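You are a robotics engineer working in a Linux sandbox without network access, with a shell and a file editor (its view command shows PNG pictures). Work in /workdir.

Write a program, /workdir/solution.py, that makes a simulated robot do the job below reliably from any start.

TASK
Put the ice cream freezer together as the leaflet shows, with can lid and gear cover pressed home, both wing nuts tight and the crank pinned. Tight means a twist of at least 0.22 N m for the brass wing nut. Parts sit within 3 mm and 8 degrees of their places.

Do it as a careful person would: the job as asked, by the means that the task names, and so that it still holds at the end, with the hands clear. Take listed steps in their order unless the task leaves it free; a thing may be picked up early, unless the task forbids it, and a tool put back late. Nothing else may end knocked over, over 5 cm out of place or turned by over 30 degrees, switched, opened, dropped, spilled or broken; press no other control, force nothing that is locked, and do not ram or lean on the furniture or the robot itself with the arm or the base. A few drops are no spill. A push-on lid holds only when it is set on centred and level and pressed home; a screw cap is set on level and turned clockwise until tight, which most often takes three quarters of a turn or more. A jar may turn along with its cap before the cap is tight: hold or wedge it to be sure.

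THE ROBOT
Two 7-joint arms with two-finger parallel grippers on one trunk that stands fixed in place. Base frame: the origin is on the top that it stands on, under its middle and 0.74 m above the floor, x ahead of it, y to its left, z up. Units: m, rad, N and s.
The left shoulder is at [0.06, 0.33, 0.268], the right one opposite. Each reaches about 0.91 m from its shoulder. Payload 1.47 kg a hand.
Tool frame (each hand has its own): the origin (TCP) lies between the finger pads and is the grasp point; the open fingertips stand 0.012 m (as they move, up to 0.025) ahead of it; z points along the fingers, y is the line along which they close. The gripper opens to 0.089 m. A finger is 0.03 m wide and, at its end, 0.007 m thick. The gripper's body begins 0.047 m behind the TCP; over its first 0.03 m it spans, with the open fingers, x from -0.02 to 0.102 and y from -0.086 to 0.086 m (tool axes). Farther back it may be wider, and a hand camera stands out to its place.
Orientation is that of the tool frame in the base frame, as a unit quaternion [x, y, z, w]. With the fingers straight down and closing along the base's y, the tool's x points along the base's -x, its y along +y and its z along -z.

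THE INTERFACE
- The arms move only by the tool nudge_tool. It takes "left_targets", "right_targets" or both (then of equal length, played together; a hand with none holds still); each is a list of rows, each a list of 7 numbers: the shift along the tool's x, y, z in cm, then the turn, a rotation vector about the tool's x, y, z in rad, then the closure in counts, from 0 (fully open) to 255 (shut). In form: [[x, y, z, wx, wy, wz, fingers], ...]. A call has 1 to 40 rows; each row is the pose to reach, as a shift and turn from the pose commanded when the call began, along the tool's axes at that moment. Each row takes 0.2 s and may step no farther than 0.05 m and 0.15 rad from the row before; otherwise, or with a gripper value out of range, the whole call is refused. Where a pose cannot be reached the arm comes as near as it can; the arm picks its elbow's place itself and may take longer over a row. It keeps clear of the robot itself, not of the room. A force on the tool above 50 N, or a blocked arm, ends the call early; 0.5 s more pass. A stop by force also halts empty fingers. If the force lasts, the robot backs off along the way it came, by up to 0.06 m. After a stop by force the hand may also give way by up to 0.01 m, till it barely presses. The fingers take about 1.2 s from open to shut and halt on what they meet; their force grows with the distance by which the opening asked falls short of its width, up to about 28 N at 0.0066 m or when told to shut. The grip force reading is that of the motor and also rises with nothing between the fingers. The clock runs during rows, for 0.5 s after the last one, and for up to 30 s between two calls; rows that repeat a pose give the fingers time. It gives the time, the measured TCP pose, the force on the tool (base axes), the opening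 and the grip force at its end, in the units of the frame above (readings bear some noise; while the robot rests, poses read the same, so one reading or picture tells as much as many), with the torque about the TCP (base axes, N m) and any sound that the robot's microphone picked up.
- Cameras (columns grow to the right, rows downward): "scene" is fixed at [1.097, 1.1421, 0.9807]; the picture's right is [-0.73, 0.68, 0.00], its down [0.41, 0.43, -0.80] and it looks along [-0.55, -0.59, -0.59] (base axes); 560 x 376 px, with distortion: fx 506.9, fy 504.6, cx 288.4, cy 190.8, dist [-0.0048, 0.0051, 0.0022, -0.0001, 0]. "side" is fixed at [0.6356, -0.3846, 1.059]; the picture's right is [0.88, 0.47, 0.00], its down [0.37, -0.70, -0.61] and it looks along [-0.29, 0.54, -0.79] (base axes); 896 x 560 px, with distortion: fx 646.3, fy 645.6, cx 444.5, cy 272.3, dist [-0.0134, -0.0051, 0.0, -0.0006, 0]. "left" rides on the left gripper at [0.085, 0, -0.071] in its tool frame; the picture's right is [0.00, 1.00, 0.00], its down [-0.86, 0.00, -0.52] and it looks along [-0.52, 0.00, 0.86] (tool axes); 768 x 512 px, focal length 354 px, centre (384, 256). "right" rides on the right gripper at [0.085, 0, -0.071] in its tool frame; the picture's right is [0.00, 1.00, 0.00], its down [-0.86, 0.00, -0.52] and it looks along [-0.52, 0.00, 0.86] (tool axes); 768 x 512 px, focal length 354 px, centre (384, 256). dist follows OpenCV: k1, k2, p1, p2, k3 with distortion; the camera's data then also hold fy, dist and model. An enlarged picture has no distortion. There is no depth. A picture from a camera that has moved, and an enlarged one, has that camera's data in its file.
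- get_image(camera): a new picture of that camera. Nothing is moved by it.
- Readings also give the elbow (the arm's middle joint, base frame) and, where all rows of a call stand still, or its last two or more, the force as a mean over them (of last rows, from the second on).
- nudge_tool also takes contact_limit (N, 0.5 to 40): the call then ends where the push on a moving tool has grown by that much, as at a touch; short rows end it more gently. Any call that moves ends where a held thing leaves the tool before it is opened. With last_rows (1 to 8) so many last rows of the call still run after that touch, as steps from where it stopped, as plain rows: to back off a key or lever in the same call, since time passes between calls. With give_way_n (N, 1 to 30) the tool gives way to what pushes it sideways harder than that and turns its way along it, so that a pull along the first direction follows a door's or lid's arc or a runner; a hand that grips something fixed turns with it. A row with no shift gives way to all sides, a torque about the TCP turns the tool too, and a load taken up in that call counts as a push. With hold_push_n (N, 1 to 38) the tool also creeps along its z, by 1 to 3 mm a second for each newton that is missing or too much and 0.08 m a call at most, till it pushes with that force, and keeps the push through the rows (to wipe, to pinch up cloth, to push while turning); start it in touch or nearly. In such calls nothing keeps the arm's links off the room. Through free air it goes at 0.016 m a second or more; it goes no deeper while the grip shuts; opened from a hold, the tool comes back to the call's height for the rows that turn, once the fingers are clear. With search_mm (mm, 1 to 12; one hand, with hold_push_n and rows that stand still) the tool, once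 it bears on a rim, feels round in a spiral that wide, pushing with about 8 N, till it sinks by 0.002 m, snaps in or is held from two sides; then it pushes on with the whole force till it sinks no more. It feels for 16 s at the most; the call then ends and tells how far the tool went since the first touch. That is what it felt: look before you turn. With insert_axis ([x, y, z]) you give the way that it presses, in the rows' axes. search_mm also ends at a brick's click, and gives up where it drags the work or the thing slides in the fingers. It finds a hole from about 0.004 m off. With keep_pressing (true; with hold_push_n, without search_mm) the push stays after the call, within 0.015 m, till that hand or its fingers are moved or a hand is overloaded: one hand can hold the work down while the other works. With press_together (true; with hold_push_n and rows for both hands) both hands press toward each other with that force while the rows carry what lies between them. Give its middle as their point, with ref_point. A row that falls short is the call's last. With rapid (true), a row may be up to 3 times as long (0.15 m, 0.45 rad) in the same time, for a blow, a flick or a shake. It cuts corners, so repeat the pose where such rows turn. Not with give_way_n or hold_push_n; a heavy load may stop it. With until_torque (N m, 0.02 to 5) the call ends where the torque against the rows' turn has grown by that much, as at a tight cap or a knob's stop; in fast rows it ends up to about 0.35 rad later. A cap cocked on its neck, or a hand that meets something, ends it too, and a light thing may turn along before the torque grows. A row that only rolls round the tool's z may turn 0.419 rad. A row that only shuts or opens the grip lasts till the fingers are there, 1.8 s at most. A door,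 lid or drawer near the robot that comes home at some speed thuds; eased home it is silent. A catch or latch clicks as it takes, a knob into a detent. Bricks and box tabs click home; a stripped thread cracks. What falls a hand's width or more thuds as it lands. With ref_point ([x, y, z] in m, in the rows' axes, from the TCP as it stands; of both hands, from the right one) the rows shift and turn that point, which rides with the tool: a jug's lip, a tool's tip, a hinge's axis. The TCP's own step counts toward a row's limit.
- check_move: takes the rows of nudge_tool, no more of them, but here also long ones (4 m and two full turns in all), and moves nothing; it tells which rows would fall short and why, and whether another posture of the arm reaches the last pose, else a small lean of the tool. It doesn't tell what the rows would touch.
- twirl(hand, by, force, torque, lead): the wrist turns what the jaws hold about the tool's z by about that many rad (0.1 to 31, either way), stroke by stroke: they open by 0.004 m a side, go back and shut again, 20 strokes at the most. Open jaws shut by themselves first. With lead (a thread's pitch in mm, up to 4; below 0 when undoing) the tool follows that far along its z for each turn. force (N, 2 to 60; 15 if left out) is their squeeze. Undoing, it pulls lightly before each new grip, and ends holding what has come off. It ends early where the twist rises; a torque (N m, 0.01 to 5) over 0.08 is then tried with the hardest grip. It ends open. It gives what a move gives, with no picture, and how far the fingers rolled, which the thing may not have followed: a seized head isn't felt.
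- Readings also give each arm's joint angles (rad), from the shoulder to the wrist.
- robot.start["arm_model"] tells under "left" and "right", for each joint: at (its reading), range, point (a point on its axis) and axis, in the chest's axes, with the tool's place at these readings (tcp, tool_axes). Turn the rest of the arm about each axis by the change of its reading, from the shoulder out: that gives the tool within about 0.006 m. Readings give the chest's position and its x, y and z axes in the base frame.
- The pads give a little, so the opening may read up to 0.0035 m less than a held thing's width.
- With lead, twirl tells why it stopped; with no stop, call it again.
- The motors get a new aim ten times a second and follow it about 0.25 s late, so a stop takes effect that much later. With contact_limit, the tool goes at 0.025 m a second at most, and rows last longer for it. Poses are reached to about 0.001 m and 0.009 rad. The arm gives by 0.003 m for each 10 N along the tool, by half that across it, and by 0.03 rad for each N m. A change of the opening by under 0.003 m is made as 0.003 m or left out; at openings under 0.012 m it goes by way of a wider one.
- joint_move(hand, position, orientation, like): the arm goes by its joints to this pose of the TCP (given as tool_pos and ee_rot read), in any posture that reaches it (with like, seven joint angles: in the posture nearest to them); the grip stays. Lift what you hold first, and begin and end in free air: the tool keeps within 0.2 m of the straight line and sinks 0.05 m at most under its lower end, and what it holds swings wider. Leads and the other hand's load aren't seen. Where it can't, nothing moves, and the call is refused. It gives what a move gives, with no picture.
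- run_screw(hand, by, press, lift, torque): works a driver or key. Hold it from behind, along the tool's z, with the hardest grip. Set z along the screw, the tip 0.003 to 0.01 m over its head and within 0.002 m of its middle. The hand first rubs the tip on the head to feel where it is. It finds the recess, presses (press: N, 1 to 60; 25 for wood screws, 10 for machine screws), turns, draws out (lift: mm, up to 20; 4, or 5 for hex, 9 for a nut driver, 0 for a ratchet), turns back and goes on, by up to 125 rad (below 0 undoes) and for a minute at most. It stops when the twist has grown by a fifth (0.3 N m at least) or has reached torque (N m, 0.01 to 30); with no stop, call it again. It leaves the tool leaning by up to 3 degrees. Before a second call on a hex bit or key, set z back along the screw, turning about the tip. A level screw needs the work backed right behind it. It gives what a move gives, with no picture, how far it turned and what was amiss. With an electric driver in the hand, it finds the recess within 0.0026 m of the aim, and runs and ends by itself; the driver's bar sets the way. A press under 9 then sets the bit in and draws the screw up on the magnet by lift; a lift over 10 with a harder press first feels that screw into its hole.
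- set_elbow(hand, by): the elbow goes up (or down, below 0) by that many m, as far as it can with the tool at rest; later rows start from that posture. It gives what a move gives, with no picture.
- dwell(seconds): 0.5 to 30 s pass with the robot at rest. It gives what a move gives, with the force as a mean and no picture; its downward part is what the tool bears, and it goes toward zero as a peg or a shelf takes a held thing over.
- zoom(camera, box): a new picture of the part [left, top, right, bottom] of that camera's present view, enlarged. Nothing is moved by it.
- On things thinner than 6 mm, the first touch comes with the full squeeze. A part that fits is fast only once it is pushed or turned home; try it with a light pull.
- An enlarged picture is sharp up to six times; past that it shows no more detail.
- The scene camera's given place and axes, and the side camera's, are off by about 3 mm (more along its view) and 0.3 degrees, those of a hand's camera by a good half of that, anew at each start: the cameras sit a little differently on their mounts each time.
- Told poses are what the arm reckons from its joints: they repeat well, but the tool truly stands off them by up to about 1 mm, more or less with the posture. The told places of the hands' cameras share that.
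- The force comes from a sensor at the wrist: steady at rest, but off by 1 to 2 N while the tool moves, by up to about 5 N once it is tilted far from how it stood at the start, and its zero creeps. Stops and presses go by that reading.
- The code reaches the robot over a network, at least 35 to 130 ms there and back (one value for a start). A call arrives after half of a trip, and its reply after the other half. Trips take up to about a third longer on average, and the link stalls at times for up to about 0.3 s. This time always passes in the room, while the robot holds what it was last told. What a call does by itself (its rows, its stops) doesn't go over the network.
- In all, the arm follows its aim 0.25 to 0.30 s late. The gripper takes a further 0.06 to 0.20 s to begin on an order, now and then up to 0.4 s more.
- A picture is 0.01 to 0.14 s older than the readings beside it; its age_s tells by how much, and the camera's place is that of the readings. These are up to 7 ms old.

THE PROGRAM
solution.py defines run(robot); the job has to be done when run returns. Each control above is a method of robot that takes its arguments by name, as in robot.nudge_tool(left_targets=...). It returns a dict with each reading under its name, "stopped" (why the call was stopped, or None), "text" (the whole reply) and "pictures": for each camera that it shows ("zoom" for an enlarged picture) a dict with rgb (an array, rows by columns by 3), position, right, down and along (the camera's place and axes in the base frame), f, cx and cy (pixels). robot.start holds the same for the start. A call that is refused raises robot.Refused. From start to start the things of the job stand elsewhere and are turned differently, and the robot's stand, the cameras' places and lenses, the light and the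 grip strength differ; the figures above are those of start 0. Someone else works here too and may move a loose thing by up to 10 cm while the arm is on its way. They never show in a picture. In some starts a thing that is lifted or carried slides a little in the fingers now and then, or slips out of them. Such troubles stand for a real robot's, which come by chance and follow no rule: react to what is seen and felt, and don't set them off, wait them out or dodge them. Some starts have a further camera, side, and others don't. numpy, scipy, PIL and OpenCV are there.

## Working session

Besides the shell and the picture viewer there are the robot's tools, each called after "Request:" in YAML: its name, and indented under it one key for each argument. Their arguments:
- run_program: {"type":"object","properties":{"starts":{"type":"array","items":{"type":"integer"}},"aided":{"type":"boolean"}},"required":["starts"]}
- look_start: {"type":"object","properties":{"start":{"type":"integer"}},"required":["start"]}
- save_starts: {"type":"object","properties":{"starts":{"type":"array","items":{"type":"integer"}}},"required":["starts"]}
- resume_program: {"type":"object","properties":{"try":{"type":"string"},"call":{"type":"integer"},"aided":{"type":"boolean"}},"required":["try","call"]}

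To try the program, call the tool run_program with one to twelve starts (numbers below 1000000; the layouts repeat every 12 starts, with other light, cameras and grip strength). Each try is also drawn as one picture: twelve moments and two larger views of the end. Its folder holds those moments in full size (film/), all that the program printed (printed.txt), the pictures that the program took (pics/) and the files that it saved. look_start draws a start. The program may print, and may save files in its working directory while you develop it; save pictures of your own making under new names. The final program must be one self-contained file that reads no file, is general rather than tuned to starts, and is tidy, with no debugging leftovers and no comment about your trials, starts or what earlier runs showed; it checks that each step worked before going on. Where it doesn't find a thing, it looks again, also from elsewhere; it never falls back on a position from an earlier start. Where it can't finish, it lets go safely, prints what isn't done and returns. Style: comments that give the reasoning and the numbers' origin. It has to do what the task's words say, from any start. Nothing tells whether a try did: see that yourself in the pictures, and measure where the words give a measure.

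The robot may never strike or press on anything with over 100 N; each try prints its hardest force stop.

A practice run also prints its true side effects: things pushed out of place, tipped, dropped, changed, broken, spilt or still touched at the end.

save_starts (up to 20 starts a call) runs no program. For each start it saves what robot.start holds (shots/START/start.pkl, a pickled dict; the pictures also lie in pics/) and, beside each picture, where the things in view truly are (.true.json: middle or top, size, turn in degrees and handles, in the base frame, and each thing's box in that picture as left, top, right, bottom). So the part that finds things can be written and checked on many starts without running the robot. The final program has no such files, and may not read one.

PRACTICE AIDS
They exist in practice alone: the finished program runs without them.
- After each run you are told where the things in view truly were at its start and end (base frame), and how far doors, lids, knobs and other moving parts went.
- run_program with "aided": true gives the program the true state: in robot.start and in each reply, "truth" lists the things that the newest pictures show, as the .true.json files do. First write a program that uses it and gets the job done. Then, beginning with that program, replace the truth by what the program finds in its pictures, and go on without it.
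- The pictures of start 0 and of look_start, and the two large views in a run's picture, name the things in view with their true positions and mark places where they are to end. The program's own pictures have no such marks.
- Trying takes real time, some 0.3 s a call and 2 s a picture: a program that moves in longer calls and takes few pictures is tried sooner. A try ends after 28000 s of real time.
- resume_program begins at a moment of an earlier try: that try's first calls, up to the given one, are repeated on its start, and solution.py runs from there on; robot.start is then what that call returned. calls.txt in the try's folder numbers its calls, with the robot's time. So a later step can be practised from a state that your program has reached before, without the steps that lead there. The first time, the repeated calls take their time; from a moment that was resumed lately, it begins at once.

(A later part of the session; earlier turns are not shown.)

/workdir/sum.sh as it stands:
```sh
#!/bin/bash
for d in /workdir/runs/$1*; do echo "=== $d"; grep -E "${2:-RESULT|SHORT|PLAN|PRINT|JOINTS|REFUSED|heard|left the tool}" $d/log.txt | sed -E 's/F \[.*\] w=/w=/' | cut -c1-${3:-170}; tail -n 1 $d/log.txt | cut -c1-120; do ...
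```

```bash
cd /workdir && cat src/j_fit.py
```

```text
    # -- fitting -----------------------------------------------------------

    def line_up(self, arm, visit):
        """Bring the held part before its seat and measure both.

        Returns the seat, the way out of it and how far the dasher's shaft leans off that way.
        """
        part = PARTS[arm.held]
        relative = inv(self.places[part.base]) @ visit.tool @ inv(visit.grip.pose)
        arm.travel(visit.posture)
        self.check_hold(arm)
        views = self.sight(arm, part.base, part.marks, [apply(self.places['dasher'], SHAFT_END)] if part.threaded else [])
        base, lean = self.places[part.base], np.zeros(3)
        seat = base @ relative
        if part.threaded:
            self.places['dasher'], _ = self.measure(arm, 'dasher', self.places['dasher'], views,
                                                    (.0007, .0007, .0005, .012, .012, .02), pivot=0 * EZ)
            lean = (apply(self.places['dasher'], SHAFT_END.mean(0)) - seat[:3, 3]) * (1, 1, 0)
        return seat, base[:3, :3] @ unit(part.way_in), lean

    def insert(self, arm, seat, way, lean):
        """Move the held part into its seat until it touches; returns how far it is short of it."""
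        part = PARTS[arm.held]
        entry = part.entry

        def tool(short):
            # Once the shaft is 5 mm in the hole, the part draws it to the middle.
            return move(*way * short + lean * np.interp(entry - short, (.005, .012), (1, 0))) @ seat @ inv(arm.hold)

        def left():
            return way @ ((arm.pose @ arm.hold)[:3, 3] - seat[:3, 3])

        stopped = arm.glide(tool(entry + .012), step=.005, spin=.06, contact_limit=10)['stopped']
        self.check_hold(arm)
        if stopped:
            return left()
        arm.glide(tool(entry + .004), step=.003, spin=.02)
        shorts = [entry + .004]
        while shorts[-1] > -.006:           # slowly wherever it may touch
            shorts.append(shorts[-1] - (.004 if .022 < shorts[-1] < entry - .018 else .0012))

        rows, felt = [tool(short) for short in shorts], False
        for _ in range(12):
            before = left()
            arm.play(rows, contact_limit=5)
            stuck = left() > before - .0003
            if stuck and not felt and left() > part.slack:      # it may be further in than it seems
                self.check_hold(arm)
            if left() < part.slack or (stuck and felt):
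                break
            if stuck:                       # it stands on a rim, so the hand feels round for the hole
                felt = True
                arm.play([arm.aim] * 3, hold_push_n=7, search_mm=3, insert_axis=(-way @ arm.aim[:3, :3]).tolist())
            # A chamfer has pushed the hand aside; going on from there follows it.
            rows = line([arm.aim, move(*-way * (left() + .004)) @ arm.aim], .0012, 1)
        return left()

    def press(self, arm, snaps):
        """Press a lid or cover home; returns whether it holds. Push fits take up to 35 N."""
        arm.play([arm.aim] * 15, hold_push_n=38)
        if self.snaps == snaps:             # the arm gives 0.3 mm a newton, so this adds some 7 N
            arm.play([arm.aim @ move(z=.002 * k / 4) for k in (1, 2, 3, 4, 4, 4)])
        arm.glide(arm.aim @ move(z=-.001))
        if self.snaps > snaps:
            return True
        # Unheard, it is tried with a pull that is less than the 5 N that may undo it.
        down = arm.pose
        arm.glide(down, step=.002)
        arm.glide(move(z=.004) @ down, step=.0005, contact_limit=3.5)
        holds = arm.force[2] < -3
        arm.glide(down, step=.001)
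        return holds

    def stroke(self, arm, axis, sweep, step, zero):
        """Turn the gripped nut clockwise by sweep about the upright through axis; returns whether it gets tight.

        zero is what the twist reads with no load.
        """
        yaw, easing = heading(arm.aim[:3, 0]), 0

        def turned(angle):
            return displaced(arm.aim, np.r_[0, 0, 0, -angle * EZ], axis)

        # Rows may turn 0.419 rad if they only roll round the tool's z, and else 0.15 rad.
        step = step if arm.aim[2, 2] < -.9999 else min(step, .13)
        for _ in range(60):
            left = sweep - arm.swept(yaw)
            if left < .05 or not .014 < arm.width < .026:       # done, or the 18 mm hub is not between the pads
                break
            if easing:
                # On its seat the twist grows by some 1.2 N m a rad. Small steps keep the tub from turning along.
                arm.play([turned(.035)] * 3)
                if arm.twist - zero > TIGHT:
                    return True
                easing -= arm.twist - zero < .1
            else:
                angles = np.linspace(0, left, int(left / step) + 2)[1:41]
                if arm.play([turned(angle) for angle in angles], hold_push_n=3, until_torque=.1)['stopped']:
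                    easing = 8
                elif angles[-1] == left:
                    break
        return False

    def screw(self, arm, name):
        """Turn a nut down its stud until it is tight, by half turns that begin as the hand stands now."""
        shape, grip = SHAPES[name], PARTS[name].grips[0]
        posture, yaw, offset, zero = arm.joints, heading(arm.aim[:3, 0]), np.zeros(3), arm.twist
        gripped = bool(arm.held)
        if gripped:
            self.places[name], arm.held = arm.pose @ arm.hold, None
        for _ in range(24):                 # it has 8 mm to go, at 0.7 mm a stroke
            nut, skip = self.places[name], 0.0
            axis = nut[:3, 3] + offset
            if not gripped:
                # The fingers close between the wings if these are within 25 degrees of straight.
                skip = (yaw - heading(nut[:3, 0]) + .42) % math.pi - .42
                skip = skip if skip > .42 else 0.0
                tool, goal = move(*axis) @ turn(EZ * yaw) @ grip.pose, posture
                for angle in np.linspace(0, skip, 8):
                    goal = arm.chain.solve(tool @ turn(EZ * angle), goal[None], 8)[0][0]
                # Rows keep the fingers clear of the wings, and the joint move undoes the elbow's drift.
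                arm.play([arm.aim @ turn(EZ * angle) for angle in np.linspace(0, skip - arm.swept(yaw), 10)[1:]])
                arm.swing(arm.joints, goal)
                zero = arm.twist
                arm.jaws(0)
            before, short = arm.pose, self.off_seat(name, nut)[0]
            # A stop takes some three rows to work, so near the seat they are short.
            tight = self.stroke(arm, axis, math.pi - skip, .35 if short > .0025 else .055, zero)
            if tight and short > .004:      # crossed on the thread: half a turn back frees it
                arm.glide(*(between(arm.aim, before, share) for share in (.5, 1)))
                tight = False
            pull = arm.force
            self.places[name] = displaced(nut, np.r_[0, 0, -.0005, rotvec(arm.pose @ inv(before)) * EZ], nut[:3, 3])
            arm.jaws(WINGS_CLEAR)
            # A sideways pull at the stroke's end tells that the true axis lies that way, by some 0.1 mm a newton.
            offset, gripped = np.clip(offset + (pull - arm.force) * (1, 1, 0) * .0001, -.0015, .0015), False
            view = self.snap(arm, apply(self.places[name], shape.corners))
            # Under a hard twist the hub slips in the fingers until the wings meet them.
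            for lag in (0, .45, -.45, .9, 1.35, -.9):
                nut, quality = self.measure(arm, name, self.places[name] @ turn(EZ * lag), [view],
                                            (.0005, .0005, .0012, .005, .005, .25))
                if quality > .45:
                    break
            else:
                raise Lost(name)
            self.places[name] = nut
            if tight:
                arm.glide(arm.aim @ move(z=-BACK))
                return
        raise Trouble(f'the {name} does not get tight')

    def rejoin(self, name):
        """Go on with a nut that is on its stud."""
        grip, planner = PARTS[name].grips[0], Planner(self, name)
        visit = best(planner.seat(arm, grip) for arm in self.arms)
        if visit is None:
            raise Trouble(f'no hand can reach the {name}')
        arm = visit.arm
        self.park(arm.other)
        arm.jaws(WINGS_CLEAR)
        arm.travel(visit.posture)
        self.locate(arm, name)
        arm.glide(move(*self.places[name][:3, 3]) @ turn(EZ * heading(visit.tool[:3, 0])) @ grip.pose, step=.004, contact_limit=6)
        self.screw(arm, name)

    def mount(self, arm):
        """Fit the held part and let go of it; returns False if it has to be taken anew for that."""
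        name, part = arm.held, PARTS[arm.held]
        for _ in range(3):
            grip = self.as_held(arm)
            visit = grip.final and Planner(self, name).seat(arm, grip)
            if not visit:
                return False
            self.failures.append((arm, visit.tool))         # until it has worked
            seat, way, lean = self.line_up(arm, visit)
            snaps = self.snaps
            short = self.insert(arm, seat, way, lean)
            if short < part.slack and (name not in PRESSED or self.press(arm, snaps)):
                self.failures.pop()
                if name in NUTS:
                    self.screw(arm, name)
                else:
                    self.release(arm, .006)
                return True
            print(f'the {name} does not go home; trying again')
            arm.glide(move(*way * (norm(part.way_in) - short)) @ arm.aim, step=.004)
        return False

    def plan(self, name):
        """How to take a part and where to, if need be with the waiting arm's shoulder turned out of the way."""
        for swing in (0, -70, 90):
            self.choose_rests(swing * DEG)
            way = Planner(self, name).plan()
            if way:
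                return way[1:]
        self.choose_rests()
        moved = self.dislodge(name)
        self.lost[name] = self.places.pop(name)             # either way it takes a fresh look
        raise (Trouble if moved else Impasse)(f'no hand can take the {name} to its place as it lies')

    def advance(self, name):
        """Bring a part on by one hop; returns whether it is fitted now."""
        self.find_lost(name, *self.assembly)
        arm, stop = next((arm for arm in self.arms if arm.held), None), None
        if arm is None:
            short, beside, askew = self.off_seat(name, self.places[name])
            if name in NUTS and short < PARTS[name].slack and beside < .003 and askew < 8 * DEG:
                self.rejoin(name)
                return self.seated(name)
            if name not in PRESSED and self.seated(name):
                return True
            take, stop = self.plan(name)
            arm = take.arm
            self.park(arm.other)
            self.fetch(name, take)
            self.lift(arm)
        self.park(arm.other)
        if stop is not None or not self.mount(arm):
            self.lay(arm, stop)
            return False
        self.locate(arm, name)
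        if not self.seated(name):           # one picture tells depth poorly, so two more come before it is taken off again
            for thing in (PARTS[name].base, name):
                self.examine(thing, [self.places[thing]])
        return self.seated(name)

    def install(self, name):
        patience = 24
        while patience > 0:
            patience -= 1
            try:
                if self.advance(name):
                    self.assembly.append(name)
                    return
            except Trouble as trouble:
                patience -= 8 * isinstance(trouble, Impasse)    # so that it is met three times at most
                self.recover(trouble)
        raise Trouble(f'the {name} cannot be fitted')

    def stand_clear(self):
        """Put down what is in a hand, and bring both arms to rest."""
        for arm in self.arms:
            try:
                if arm.held:
                    self.lay(arm)
                self.park(arm)
            except Trouble as trouble:
                print(trouble)


def run(robot):
    job = Job(robot)
    try:
        job.survey()
        for name in ORDER:
            job.install(name)
            job.mind_tub()
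        print('the freezer is put together')
    except Trouble as trouble:
        print(f'{trouble}; not fitted:', ', '.join(name for name in ORDER if name not in job.assembly))
    job.stand_clear()
```

Request:
run_program:
  starts: [78,79,80,81,82,83,84,85,86,87]

```text
start 78: the program ran to its end; ended at 1584 s after 928 calls; force stops 0; side effects: none; picture: runs/041_start78/film.png
truly, at the start (base frame, m): ice cream tub middle [0.388, 0.039, 0.11], turned 40.0 degrees; cream can middle [0.134, 0.143, 0.078], turned 47.0 degrees; ice cream dasher middle [0.282, -0.201, 0.032], turned -130.0 degrees; gear frame middle [0.485, 0.259, 0.016], turned 40.0 degrees; bevel gear middle [0.701, 0.127, 0.013], turned 118.0 degrees; freezer crank middle [0.587, 0.242, 0.013], turned 64.0 degrees; crank pin middle [0.672, 0.308, 0.02], turned -136.0 degrees; cream can lid middle [0.133, -0.072, 0.014], turned -104.0 degrees; brass wing nut middle [0.483, -0.105, 0.009], turned -97.0 degrees; brass wing nut middle [0.422, -0.185, 0.009], turned -52.0 degrees; gear cover middle [0.629, 0.382, 0.018], turned 4.0 degrees; leaflet middle [0.322, 0.54, 0.133], turned 45.0 degrees; pin block middle [0.672, 0.206, 0.014], turned 45.0 degrees
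truly, at the end (base frame, m): ice cream tub middle [0.386, 0.039, 0.11], turned 39.0 degrees; cream can middle [0.386, 0.038, 0.102], turned 26.0 degrees; ice cream dasher middle [0.387, 0.038, 0.131], turned 174.0 degrees; gear frame middle [0.427, 0.072, 0.216], turned 39.0 degrees; bevel gear middle [0.386, 0.038, 0.223], turned 61.0 degrees; freezer crank middle [0.493, 0.125, 0.18], turned 39.0 degrees; crank pin middle [0.484, 0.118, 0.225], turned 173.0 degrees; cream can lid middle [0.386, 0.038, 0.184], turned -34.0 degrees; brass wing nut middle [0.318, 0.12, 0.222], turned 167.0 degrees; brass wing nut middle [0.452, -0.044, 0.222], turned -1.0 degrees; gear cover middle [0.386, 0.038, 0.244], turned -46.0 degrees; leaflet middle [0.322, 0.54, 0.133], turned 45.0 degrees
the lid lies otherwise than was thought; trying again
the lid is not where it was; trying again
the nut 2 is not where it was; trying again
the crank is not where it was; trying again
the freezer is put together

start 79: the program ran to its end; ended at 1620 s after 865 calls; force stops 0; side effects: none; picture: runs/041_start79/film.png
truly, at the start (base frame, m): ice cream tub middle [0.27, 0.251, 0.11], turned 90.0 degrees; cream can middle [0.165, 0.066, 0.078], turned 6.0 degrees; ice cream dasher middle [0.377, 0.034, 0.032], turned -77.0 degrees; gear frame middle [0.266, 0.451, 0.016], turned 91.0 degrees; bevel gear middle [0.175, 0.64, 0.013], turned 49.0 degrees; freezer crank middle [0.401, 0.502, 0.013], turned 87.0 degrees; crank pin middle [0.473, 0.339, 0.02], turned -175.0 degrees; cream can lid middle [0.234, -0.084, 0.014], turned 75.0 degrees; brass wing nut middle [0.447, 0.209, 0.009], turned 6.0 degrees; brass wing nut middle [0.427, 0.262, 0.009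], turned 28.0 degrees; gear cover middle [0.295, 0.648, 0.018], turned 112.0 degrees; leaflet middle [-0.011, 0.695, 0.133], turned 83.0 degrees
truly, at the end (base frame, m): ice cream tub middle [0.27, 0.251, 0.11], turned 90.0 degrees; cream can middle [0.27, 0.25, 0.102], turned 7.0 degrees; ice cream dasher middle [0.271, 0.251, 0.131], turned -135.0 degrees; gear frame middle [0.27, 0.303, 0.216], turned 90.0 degrees; bevel gear middle [0.175, 0.64, 0.013], turned 49.0 degrees; freezer crank middle [0.401, 0.502, 0.013], turned 87.0 degrees; crank pin middle [0.473, 0.339, 0.02], turned -175.0 degrees; cream can lid middle [0.27, 0.25, 0.184], turned 105.0 degrees; brass wing nut middle [0.422, 0.048, 0.012], turned 37.0 degrees; brass wing nut middle [0.427, 0.262, 0.009], turned 28.0 degrees; gear cover middle [0.295, 0.648, 0.018], turned 112.0 degrees; leaflet middle [-0.011, 0.695, 0.133], turned 83.0 degrees; pin block middle [0.382, 0.57, 0.014], turned 90.0 degrees
the tub is not where it was; trying again
the tub is not where it was; trying again
the tub is not where it was; trying again
the can is not where it was; trying again
no hand can take the nut 1 to its place as it lies; trying again
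no hand can take the nut 1 to its place as it lies; trying again
no hand can take the nut 1 to its place as it lies; trying again
no hand can take the nut 1 to its place as it lies; trying again
no hand can take the nut 1 to its place as it lies; trying again
no hand can take the nut 1 to its place as it lies; trying again
no hand can take the nut 1 to its place as it lies; trying again
no hand can take the nut 1 to its place as it lies; trying again
no hand can take the nut 1 to its place as it lies; trying again
no hand can take the nut 1 to its place as it lies; trying again
no hand can take the nut 1 to its place as it lies; trying again
no hand can take the nut 1 to its place as it lies; trying again
no hand can take the nut 1 to its place as it lies; trying again
no hand can take the nut 1 to its place as it lies; trying again
no hand can take the nut 1 to its place as it lies; trying again
no hand can take the nut 1 to its place as it lies; trying again
no hand can take the nut 1 to its place as it lies; trying again
no hand can take the nut 1 to its place as it lies; trying again
no hand can take the nut 1 to its place as it lies; trying again
no hand can take the nut 1 to its place as it lies; trying again
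no hand can take the nut 1 to its place as it lies; trying again
no hand can take the nut 1 to its place as it lies; trying again
no hand can take the nut 1 to its place as it lies; trying again
no hand can take the nut 1 to its place as it lies; trying again
the nut 1 cannot be fitted; not fitted: nut 1, nut 2, gear, cover, crank, pin

start 80: the program ran to its end; ended at 1556 s after 916 calls; force stops 0; side effects: none; picture: runs/041_start80/film.png
truly, at the start (base frame, m): ice cream tub middle [0.257, 0.237, 0.11], turned 87.0 degrees; cream can middle [0.204, 0.06, 0.078], turned -13.0 degrees; ice cream dasher middle [0.388, 0.01, 0.032], turned -74.0 degrees; gear frame middle [0.223, 0.467, 0.016], turned 88.0 degrees; bevel gear middle [0.273, 0.622, 0.013], turned -25.0 degrees; freezer crank middle [0.305, 0.49, 0.013], turned 79.0 degrees; crank pin middle [0.419, 0.265, 0.02], turned 90.0 degrees; cream can lid middle [0.108, -0.117, 0.014], turned -68.0 degrees; brass wing nut middle [0.419, 0.443, 0.009], turned 133.0 degrees; brass wing nut middle [0.462, 0.152, 0.009], turned 164.0 degrees; gear cover middle [0.179, 0.683, 0.018], turned -9.0 degrees; leaflet middle [-0.069, 0.62, 0.133], turned 103.0 degrees
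truly, at the end (base frame, m): ice cream tub middle [0.267, 0.212, 0.11], turned 98.0 degrees; cream can middle [0.269, 0.21, 0.102], turned -35.0 degrees; ice cream dasher middle [0.268, 0.21, 0.131], turned -36.0 degrees; gear frame middle [0.261, 0.263, 0.216], turned 98.0 degrees; bevel gear middle [0.268, 0.21, 0.223], turned -106.0 degrees; freezer crank middle [0.25, 0.346, 0.18], turned 98.0 degrees; crank pin middle [0.252, 0.336, 0.225], turned 97.0 degrees; cream can lid middle [0.269, 0.21, 0.184], turned 7.0 degrees; brass wing nut middle [0.163, 0.196, 0.222], turned 54.0 degrees; brass wing nut middle [0.373, 0.224, 0.222], turned 174.0 degrees; gear cover middle [0.268, 0.21, 0.244], turned -117.0 degrees; pin block middle [0.382, 0.57, 0.014], turned 90.0 degrees
the lid is not where it was; trying again
the nut 1 is not where it was; trying again
the nut 1 is not where it was; trying again
the nut 1 is not where it was; trying again
the gear is not where it was; trying again
the cover is not where it was; trying again
the freezer is put together

start 81: the program ran to its end; ended at 1432 s after 798 calls; force stops 0; side effects: none; picture: runs/041_start81/film.png
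truly, at the start (base frame, m): ice cream tub middle [0.467, 0.173, 0.11], turned 48.0 degrees; cream can middle [0.238, 0.233, 0.078], turned 130.0 degrees; ice cream dasher middle [0.339, -0.077, 0.032], turned -132.0 degrees; gear frame middle [0.585, 0.352, 0.016], turned 45.0 degrees; bevel gear middle [0.76, 0.518, 0.013], turned 117.0 degrees; freezer crank middle [0.688, 0.286, 0.013], turned 49.0 degrees; crank pin middle [0.67, 0.446, 0.02], turned 57.0 degrees; cream can lid middle [0.219, 0.045, 0.014], turned 127.0 degrees; brass wing nut middle [0.529, 0.006, 0.009], turned -175.0 degrees; brass wing nut middle [0.473, -0.067, 0.009], turned 118.0 degrees; gear cover middle [0.634, 0.589, 0.018], turned 0.0 degrees; leaflet middle [0.363, 0.657, 0.133], turned 45.0 degrees
truly, at the end (base frame, m): ice cream tub middle [0.466, 0.173, 0.11], turned 47.0 degrees; cream can middle [0.466, 0.171, 0.102], turned 30.0 degrees; ice cream dasher middle [0.467, 0.172, 0.131], turned 96.0 degrees; gear frame middle [0.502, 0.211, 0.216], turned 47.0 degrees; bevel gear middle [0.466, 0.172, 0.223], turned 145.0 degrees; freezer crank middle [0.559, 0.273, 0.18], turned 47.0 degrees; crank pin middle [0.552, 0.265, 0.225], turned 43.0 degrees; cream can lid middle [0.466, 0.171, 0.184], turned 179.0 degrees; brass wing nut middle [0.387, 0.244, 0.222], turned 96.0 degrees; brass wing nut middle [0.544, 0.1, 0.222], turned -148.0 degrees; gear cover middle [0.466, 0.172, 0.244], turned -42.0 degrees; leaflet middle [0.363, 0.657, 0.133], turned 45.0 degrees
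the dasher is not where it was; trying again
the left arm was stopped on its way: stopped (left hand): the held thing left the tool; the commanded pose is now the measured one; trying again
the left arm was stopped on its way; trying again
the nut 2 is not where it was; trying again
the freezer is put together

start 82: the program ran to its end; ended at 1255 s after 766 calls; force stops 0; side effects: none; picture: runs/041_start82/film.png
truly, at the start (base frame, m): ice cream tub middle [0.27, 0.251, 0.11], turned 90.0 degrees; cream can middle [0.153, 0.036, 0.078], turned 16.0 degrees; ice cream dasher middle [0.341, 0.009, 0.032], turned -109.0 degrees; gear frame middle [0.265, 0.463, 0.016], turned 90.0 degrees; bevel gear middle [0.204, 0.619, 0.013], turned -176.0 degrees; freezer crank middle [0.337, 0.496, 0.013], turned 95.0 degrees; crank pin middle [0.335, 0.642, 0.02], turned 142.0 degrees; cream can lid middle [0.19, -0.153, 0.014], turned -92.0 degrees; brass wing nut middle [0.429, 0.464, 0.009], turned 95.0 degrees; brass wing nut middle [0.435, 0.297, 0.009], turned 26.0 degrees; gear cover middle [0.076, 0.532, 0.018], turned 148.0 degrees; leaflet middle [-0.1, 0.588, 0.133], turned 86.0 degrees
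truly, at the end (base frame, m): ice cream tub middle [0.285, 0.219, 0.11], turned 90.0 degrees; cream can middle [0.286, 0.218, 0.102], turned 45.0 degrees; ice cream dasher middle [0.286, 0.218, 0.131], turned 44.0 degrees; gear frame middle [0.286, 0.27, 0.216], turned 90.0 degrees; bevel gear middle [0.286, 0.217, 0.223], turned 93.0 degrees; freezer crank middle [0.287, 0.355, 0.18], turned 90.0 degrees; crank pin middle [0.287, 0.344, 0.225], turned 110.0 degrees; cream can lid middle [0.286, 0.218, 0.184], turned -123.0 degrees; brass wing nut middle [0.391, 0.216, 0.222], turned -163.0 degrees; brass wing nut middle [0.179, 0.218, 0.222], turned 44.0 degrees; gear cover middle [0.286, 0.217, 0.244], turned 117.0 degrees; pin block middle [0.382, 0.57, 0.014], turned 90.0 degrees
the left arm was stopped on its way: stopped (left hand): the arm was blocked (upper arm on something outside); the commanded pose is now the measured one; trying again
the freezer is put together

start 83: the program ran to its end; ended at 1189 s after 683 calls; force stops 0; side effects: none; picture: runs/041_start83/film.png
truly, at the start (base frame, m): ice cream tub middle [0.263, 0.249, 0.11], turned 86.0 degrees; cream can middle [0.267, 0.063, 0.078], turned 92.0 degrees; ice cream dasher middle [0.449, 0.109, 0.032], turned -86.0 degrees; gear frame middle [0.265, 0.463, 0.016], turned 90.0 degrees; bevel gear middle [0.131, 0.592, 0.013], turned -73.0 degrees; freezer crank middle [0.392, 0.475, 0.013], turned 79.0 degrees; crank pin middle [0.354, 0.674, 0.02], turned 173.0 degrees; cream can lid middle [0.289, -0.128, 0.014], turned -85.0 degrees; brass wing nut middle [0.068, 0.148, 0.009], turned 140.0 degrees; brass wing nut middle [0.457, 0.379, 0.009], turned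 -41.0 degrees; gear cover middle [0.282, 0.705, 0.018], turned 84.0 degrees; leaflet middle [-0.075, 0.661, 0.133], turned 91.0 degrees
truly, at the end (base frame, m): 
the nut 2 is not where it was; trying again
the nut 2 is not to be seen; trying again
the nut 2 is not to be seen; trying again
the nut 2 is not to be seen; trying again
the nut 2 cannot be fitted; not fitted: nut 2, gear, cover, crank, pin

start 84: the program ran to its end; ended at 1218 s after 737 calls; force stops 0; side effects: none; picture: runs/041_start84/film.png
truly, at the start (base frame, m): ice cream tub middle [0.242, 0.261, 0.11], turned 90.0 degrees; cream can middle [0.042, 0.171, 0.078], turned 103.0 degrees; ice cream dasher middle [0.411, 0.138, 0.032], turned -89.0 degrees; gear frame middle [0.265, 0.463, 0.016], turned 90.0 degrees; bevel gear middle [0.39, 0.649, 0.013], turned -170.0 degrees; freezer crank middle [0.381, 0.489, 0.013], turned 78.0 degrees; crank pin middle [0.186, 0.603, 0.02], turned 10.0 degrees; cream can lid middle [0.333, -0.172, 0.014], turned 166.0 degrees; brass wing nut middle [0.321, 0.106, 0.009], turned -39.0 degrees; brass wing nut middle [0.48, 0.41, 0.009], turned -79.0 degrees; gear cover middle [0.186, 0.696, 0.018], turned 83.0 degrees; pin block middle [0.382, 0.57, 0.014], turned 90.0 degrees
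truly, at the end (base frame, m): ice cream tub middle [0.279, 0.258, 0.11], turned 111.0 degrees; cream can middle [0.281, 0.256, 0.102], turned -174.0 degrees; ice cream dasher middle [0.28, 0.257, 0.131], turned 66.0 degrees; gear frame middle [0.26, 0.307, 0.216], turned 111.0 degrees; bevel gear middle [0.28, 0.257, 0.223], turned 121.0 degrees; freezer crank middle [0.23, 0.385, 0.18], turned 111.0 degrees; crank pin middle [0.234, 0.375, 0.225], turned 1.0 degrees; cream can lid middle [0.281, 0.256, 0.184], turned -167.0 degrees; brass wing nut middle [0.379, 0.295, 0.222], turned -114.0 degrees; brass wing nut middle [0.181, 0.219, 0.222], turned -111.0 degrees; gear cover middle [0.28, 0.257, 0.244], turned -14.0 degrees; pin block middle [0.382, 0.57, 0.014], turned 90.0 degrees
the freezer is put together

start 85: the program ran to its end; ended at 1588 s after 963 calls; force stops 0; side effects: none; picture: runs/041_start85/film.png
truly, at the start (base frame, m): ice cream tub middle [0.251, 0.315, 0.11], turned 90.0 degrees; cream can middle [0.201, 0.135, 0.078], turned 95.0 degrees; ice cream dasher middle [0.348, 0.043, 0.032], turned -110.0 degrees; gear frame middle [0.215, 0.513, 0.016], turned 90.0 degrees; bevel gear middle [0.09, 0.683, 0.013], turned 26.0 degrees; freezer crank middle [0.383, 0.546, 0.013], turned 100.0 degrees; crank pin middle [0.175, 0.675, 0.02], turned -75.0 degrees; cream can lid middle [0.038, 0.156, 0.014], turned 78.0 degrees; brass wing nut middle [0.411, 0.23, 0.009], turned -115.0 degrees; brass wing nut middle [0.414, 0.444, 0.009], turned -165.0 degrees; gear cover middle [0.401, 0.724, 0.018], turned 91.0 degrees; leaflet middle [-0.121, 0.594, 0.133], turned 86.0 degrees; pin block middle [0.332,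 0.62, 0.014], turned 90.0 degrees
truly, at the end (base frame, m): ice cream tub middle [0.276, 0.288, 0.11], turned 111.0 degrees; cream can middle [0.276, 0.287, 0.102], turned 55.0 degrees; ice cream dasher middle [0.276, 0.288, 0.131], turned 67.0 degrees; gear frame middle [0.258, 0.337, 0.216], turned 111.0 degrees; bevel gear middle [0.277, 0.287, 0.223], turned -43.0 degrees; freezer crank middle [0.186, 0.582, 0.013], turned 141.0 degrees; crank pin middle [0.175, 0.675, 0.02], turned -75.0 degrees; cream can lid middle [0.276, 0.287, 0.184], turned 42.0 degrees; brass wing nut middle [0.177, 0.25, 0.222], turned -84.0 degrees; brass wing nut middle [0.375, 0.325, 0.222], turned -148.0 degrees; gear cover middle [0.277, 0.287, 0.244], turned 23.0 degrees; pin block middle [0.332, 0.62, 0.014], turned 90.0 degrees
the crank is not where it was; trying again
the crank is not where it was; trying again
the crank does not go home; trying again
the crank does not go home; trying again
the crank does not go home; trying again
the crank is not where it was; trying again
the crank is not where it was; trying again
the crank is not where it was; trying again
the robot refuses a call: it found no way there; nothing moved; trying again
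the robot refuses a call: it found no way there; nothing moved; trying again
the robot refuses a call: it found no way there; nothing moved; trying again
the robot refuses a call: it found no way there; nothing moved; trying again
the robot refuses a call: it found no way there; nothing moved; trying again
the robot refuses a call: it found no way there; nothing moved; trying again
the robot refuses a call: it found no way there; nothing moved; trying again
the robot refuses a call: it found no way there; nothing moved; trying again
the robot refuses a call: it found no way there; nothing moved; trying again
the robot refuses a call: it found no way there; nothing moved; trying again
the robot refuses a call: it found no way there; nothing moved; trying again
the robot refuses a call: it found no way there; nothing moved; trying again
the robot refuses a call: it found no way there; nothing moved; trying again
the robot refuses a call: it found no way there; nothing moved; trying again
the robot refuses a call: it found no way there; nothing moved; trying again
the robot refuses a call: it found no way there; nothing moved; trying again
the robot refuses a call: it found no way there; nothing moved; trying again
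the crank cannot be fitted; not fitted: crank, pin

start 86: the program ran to its end; ended at 1257 s after 768 calls; force stops 0; side effects: none; picture: runs/041_start86/film.png
truly, at the start (base frame, m): ice cream tub middle [0.282, 0.267, 0.11], turned 91.0 degrees; cream can middle [0.205, 0.083, 0.078], turned -49.0 degrees; ice cream dasher middle [0.363, 0.016, 0.032], turned -92.0 degrees; gear frame middle [0.265, 0.463, 0.016], turned 90.0 degrees; bevel gear middle [0.452, 0.343, 0.013], turned -68.0 degrees; freezer crank middle [0.391, 0.509, 0.013], turned 97.0 degrees; crank pin middle [0.148, 0.633, 0.02], turned -37.0 degrees; cream can lid middle [0.214, -0.168, 0.014], turned 123.0 degrees; brass wing nut middle [0.428, 0.131, 0.009], turned -88.0 degrees; brass wing nut middle [0.487, 0.193, 0.009], turned 137.0 degrees; gear cover middle [0.399, 0.644, 0.018], turned -179.0 degrees; pin block middle [0.382, 0.57, 0.014], turned 90.0 degrees
truly, at the end (base frame, m): ice cream tub middle [0.3, 0.234, 0.11], turned 91.0 degrees; cream can middle [0.301, 0.232, 0.102], turned -20.0 degrees; ice cream dasher middle [0.3, 0.232, 0.131], turned 73.0 degrees; gear frame middle [0.299, 0.286, 0.216], turned 91.0 degrees; bevel gear middle [0.3, 0.233, 0.223], turned -97.0 degrees; freezer crank middle [0.298, 0.371, 0.18], turned 91.0 degrees; crank pin middle [0.299, 0.359, 0.225], turned -97.0 degrees; cream can lid middle [0.301, 0.232, 0.184], turned 145.0 degrees; brass wing nut middle [0.194, 0.231, 0.222], turned -111.0 degrees; brass wing nut middle [0.406, 0.235, 0.222], turned -164.0 degrees; gear cover middle [0.3, 0.233, 0.244], turned 124.0 degrees; pin block middle [0.382, 0.57, 0.014], turned 90.0 degrees; leaflet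 middle [-0.041, 0.667, 0.133], turned 71.0 degrees
the nut 2 is not where it was; trying again
the freezer is put together

start 87: the program ran to its end; ended at 1281 s after 739 calls; force stops 1, the hardest at 50 N; side effects: none; picture: runs/041_start87/film.png
truly, at the start (base frame, m): ice cream tub middle [0.275, 0.259, 0.11], turned 86.0 degrees; cream can middle [0.239, 0.057, 0.078], turned 87.0 degrees; ice cream dasher middle [0.353, -0.011, 0.032], turned -98.0 degrees; gear frame middle [0.265, 0.463, 0.016], turned 90.0 degrees; bevel gear middle [0.105, 0.596, 0.013], turned -121.0 degrees; freezer crank middle [0.344, 0.477, 0.013], turned 105.0 degrees; crank pin middle [0.165, 0.572, 0.02], turned -59.0 degrees; cream can lid middle [0.213, -0.093, 0.014], turned -77.0 degrees; brass wing nut middle [0.461, 0.126, 0.009], turned 89.0 degrees; brass wing nut middle [0.458, 0.293, 0.009], turned -94.0 degrees; gear cover middle [0.219, 0.668, 0.018], turned -160.0 degrees; leaflet middle [-0.06, 0.633, 0.133], turned 93.0 degrees
truly, at the end (base frame, m): ice cream tub middle [0.291, 0.239, 0.11], turned 97.0 degrees; cream can middle [0.292, 0.238, 0.102], turned 92.0 degrees; ice cream dasher middle [0.291, 0.238, 0.131], turned 67.0 degrees; gear frame middle [0.285, 0.291, 0.216], turned 97.0 degrees; bevel gear middle [0.291, 0.237, 0.223], turned 180.0 degrees; freezer crank middle [0.275, 0.375, 0.18], turned 97.0 degrees; crank pin middle [0.277, 0.363, 0.225], turned -172.0 degrees; cream can lid middle [0.292, 0.238, 0.184], turned -42.0 degrees; brass wing nut middle [0.397, 0.251, 0.222], turned 171.0 degrees; brass wing nut middle [0.186, 0.225, 0.222], turned -98.0 degrees; gear cover middle [0.292, 0.238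, 0.244], turned 119.0 degrees; pin block middle [0.382, 0.57, 0.014], turned 90.0 degrees
the freezer is put together
```

```bash
cd /workdir && cp -r src /tmp/src_041 && ./sum.sh 041 "TABLE|leant|REFUSED" | cut -c1-220 | head -70; cat lg.sh
```

```text
=== /workdir/runs/041_start78
TABLE -44.75 [-0.28 -0.4  -0.47 -1.  ]
TABLE -44.75 [-0.28 -0.4  -0.47 -1.  ]
527 t=939.0 lay l [ 410.5 -161.    50.2] w=47.7 {'contact_limit': 8} the left forearm leant on something, up to 47 N | stopped in row 7 (left hand): the arm was blocked (
928 t=1584.1 travel l [513.  474.5 411.1] F [ 0.1  0.6 -0.8] M [-0.13  0.02  0.01] w=17.9  
=== /workdir/runs/041_start79
TABLE 0.00 [-0.23 -0.45 -0.52 -0.94]
TABLE 0.00 [-0.23 -0.45 -0.52 -0.94]
865 t=1619.9 travel l [287.1 757.  381.6] F [-0.4  0.3  0.2] M [-0.02 -0.06  0.01] w=31.9  
=== /workdir/runs/041_start80
TABLE 0.00 [-0.23 -0.45 -0.52 -0.96]
TABLE 0.00 [-0.23 -0.45 -0.52 -0.96]
916 t=1555.9 travel l [289.4 759.6 371.2] F [ 0.2  0.4 -1.2] M [-0.08  0.    0.  ] w=17.8  
=== /workdir/runs/041_start81
TABLE -45.25 [-0.33 -0.24 -0.42 -1.16]
TABLE -45.25 [-0.33 -0.24 -0.42 -1.16]
286 t=554.1 travel l [340.8 -36.3 187.2] w=46.9  the left forearm leant on something, up to 18 N | stopped in row 8 (left hand): the arm was blocked; the commanded pose i
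798 t=1431.8 travel l [509.  463.8 434. ] F [0.1 0.9 0.6] M [-0.13  0.03 -0.03] w=17.8  
=== /workdir/runs/041_start82
TABLE 0.00 [-0.24 -0.45 -0.52 -0.95]
TABLE 0.00 [-0.24 -0.45 -0.52 -0.95]
261 t=478.5 travel l [179.9 216.1 266.4] w=18.1  the left upper arm leant on something, up to 45 N
262 t=479.3 travel l [180.3 217.  266.7] w=18.1  the left upper arm leant on something, up to 55 N | stopped (left hand): the arm was blocked (upper arm on something outs
263 t=482.9 travel l [174.9 216.5 313. ] w=18.1  the left upper arm leant on something, up to 7 N
766 t=1255.4 travel l [288.1 758.9 375.4] F [0.9 0.3 0.7] M [ 0.01  0.14 -0.01] w=18.1  
=== /workdir/runs/041_start83
TABLE 0.00 [-0.23 -0.45 -0.52 -0.95]
TABLE 0.00 [-0.23 -0.45 -0.52 -0.95]
683 t=1189.4 travel l [287.2 758.7 381.6] F [ 0.5 -0.2 -0.1] M [0.04 0.07 0.01] w=88.5  
=== /workdir/runs/041_start84
TABLE 0.00 [-0.22 -0.45 -0.52 -0.94]
TABLE 0.00 [-0.22 -0.45 -0.52 -0.95]
737 t=1218.2 travel l [285.9 756.6 385.8] F [1.  0.4 0.4] M [-0.06  0.15 -0.02] w=17.9  
=== /workdir/runs/041_start85
TABLE 0.00 [-0.29 -0.4  -0.47 -1.  ]
TABLE 0.00 [-0.29 -0.4  -0.47 -1.  ]
REFUSED joint_move the robot refuses a call: it found no way there; nothing moved {'hand': 'left', 'position': [0.1352399504758679, 0.3912639470408621, 0.0932937244575181
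REFUSED joint_move the robot refuses a call: it found no way there; nothing moved {'hand': 'left', 'position': [0.13384367219982485, 0.3893340484555958, 0.093807538163407
REFUSED joint_move the robot refuses a call: it found no way there; nothing moved {'hand': 'left', 'position': [0.13384367219982485, 0.3893340484555958, 0.093807538163407
REFUSED joint_move the robot refuses a call: it found no way there; nothing moved {'hand': 'left', 'position': [0.13384367219982485, 0.3893340484555958, 0.093807538163407
REFUSED joint_move the robot refuses a call: it found no way there; nothing moved {'hand': 'left', 'position': [0.13384367219982485, 0.3893340484555958, 0.093807538163407
REFUSED joint_move the robot refuses a call: it found no way there; nothing moved {'hand': 'left', 'position': [0.13384367219982485, 0.3893340484555958, 0.093807538163407
REFUSED joint_move the robot refuses a call: it found no way there; nothing moved {'hand': 'left', 'position': [0.13384367219982485, 0.3893340484555958, 0.093807538163407
REFUSED joint_move the robot refuses a call: it found no way there; nothing moved {'hand': 'left', 'position': [0.13384367219982485, 0.3893340484555958, 0.093807538163407
REFUSED joint_move the robot refuses a call: it found no way there; nothing moved {'hand': 'left', 'position': [0.13384367219982485, 0.3893340484555958, 0.093807538163407
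REFUSED joint_move the robot refuses a call: it found no way there; nothing moved {'hand': 'left', 'position': [0.13384367219982485, 0.3893340484555958, 0.093807538163407
REFUSED joint_move the robot refuses a call: it found no way there; nothing moved {'hand': 'left', 'position': [0.13384367219982485, 0.3893340484555958, 0.093807538163407
REFUSED joint_move the robot refuses a call: it found no way there; nothing moved {'hand': 'left', 'position': [0.13384367219982485, 0.3893340484555958, 0.093807538163407
REFUSED joint_move the robot refuses a call: it found no way there; nothing moved {'hand': 'left', 'position': [0.13384367219982485, 0.3893340484555958, 0.093807538163407
REFUSED joint_move the robot refuses a call: it found no way there; nothing moved {'hand': 'left', 'position': [0.13384367219982485, 0.3893340484555958, 0.093807538163407
REFUSED joint_move the robot refuses a call: it found no way there; nothing moved {'hand': 'left', 'position': [0.13384367219982485, 0.3893340484555958, 0.093807538163407
REFUSED joint_move the robot refuses a call: it found no way there; nothing moved {'hand': 'left', 'position': [0.13384367219982485, 0.3893340484555958, 0.093807538163407
REFUSED joint_move the robot refuses a call: it found no way there; nothing moved {'hand': 'left', 'position': [0.13384367219982485, 0.3893340484555958, 0.093807538163407
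946 t=1587.9 travel l [284.2 754.6 394.6] F [-1.2  0.1 -0.5] M [-0.02 -0.18  0.02] w=0.0  
=== /workdir/runs/041_start86
TABLE 0.00 [-0.23 -0.45 -0.52 -0.95]
TABLE 0.00 [-0.23 -0.45 -0.52 -0.95]
768 t=1257.0 travel l [286.8 757.5 381.5] F [ 0.2 -0.6  0.3] M [0.09 0.05 0.03] w=18.3  
=== /workdir/runs/041_start87
TABLE 0.00 [-0.23 -0.45 -0.52 -0.95]
TABLE 0.00 [-0.22 -0.45 -0.52 -0.95]
739 t=1280.6 travel l [286.7 758.  381.5] F [ 0.5 -0.1  0.1] M [0.03 0.08 0.  ] w=18.0  
#!/bin/bash
# lg.sh run_start from-regex [exclude] [lines] [width]
grep -v " travel \|JOINTS" /workdir/runs/$1/log.txt | sed -n "/$2/,\$p" | grep -vE "${3:-^$}" | sed -E 's/ the force on the tool changed by as much as was asked.*/ contact/; s/stopped in row ([0-9]+) \([a-z]+ hand\)/stop\1/; s/ M \[([^]]*) +([-0-9.]+) *\]/ Mz \2/; s/\{.contact_limit.: ([0-9.]+)\}/cl\1/; s/ +/ /g; s/\[ /[/g; s/ \]/]/g' | head -${4:-60} | cut -c1-${5:-170}
```

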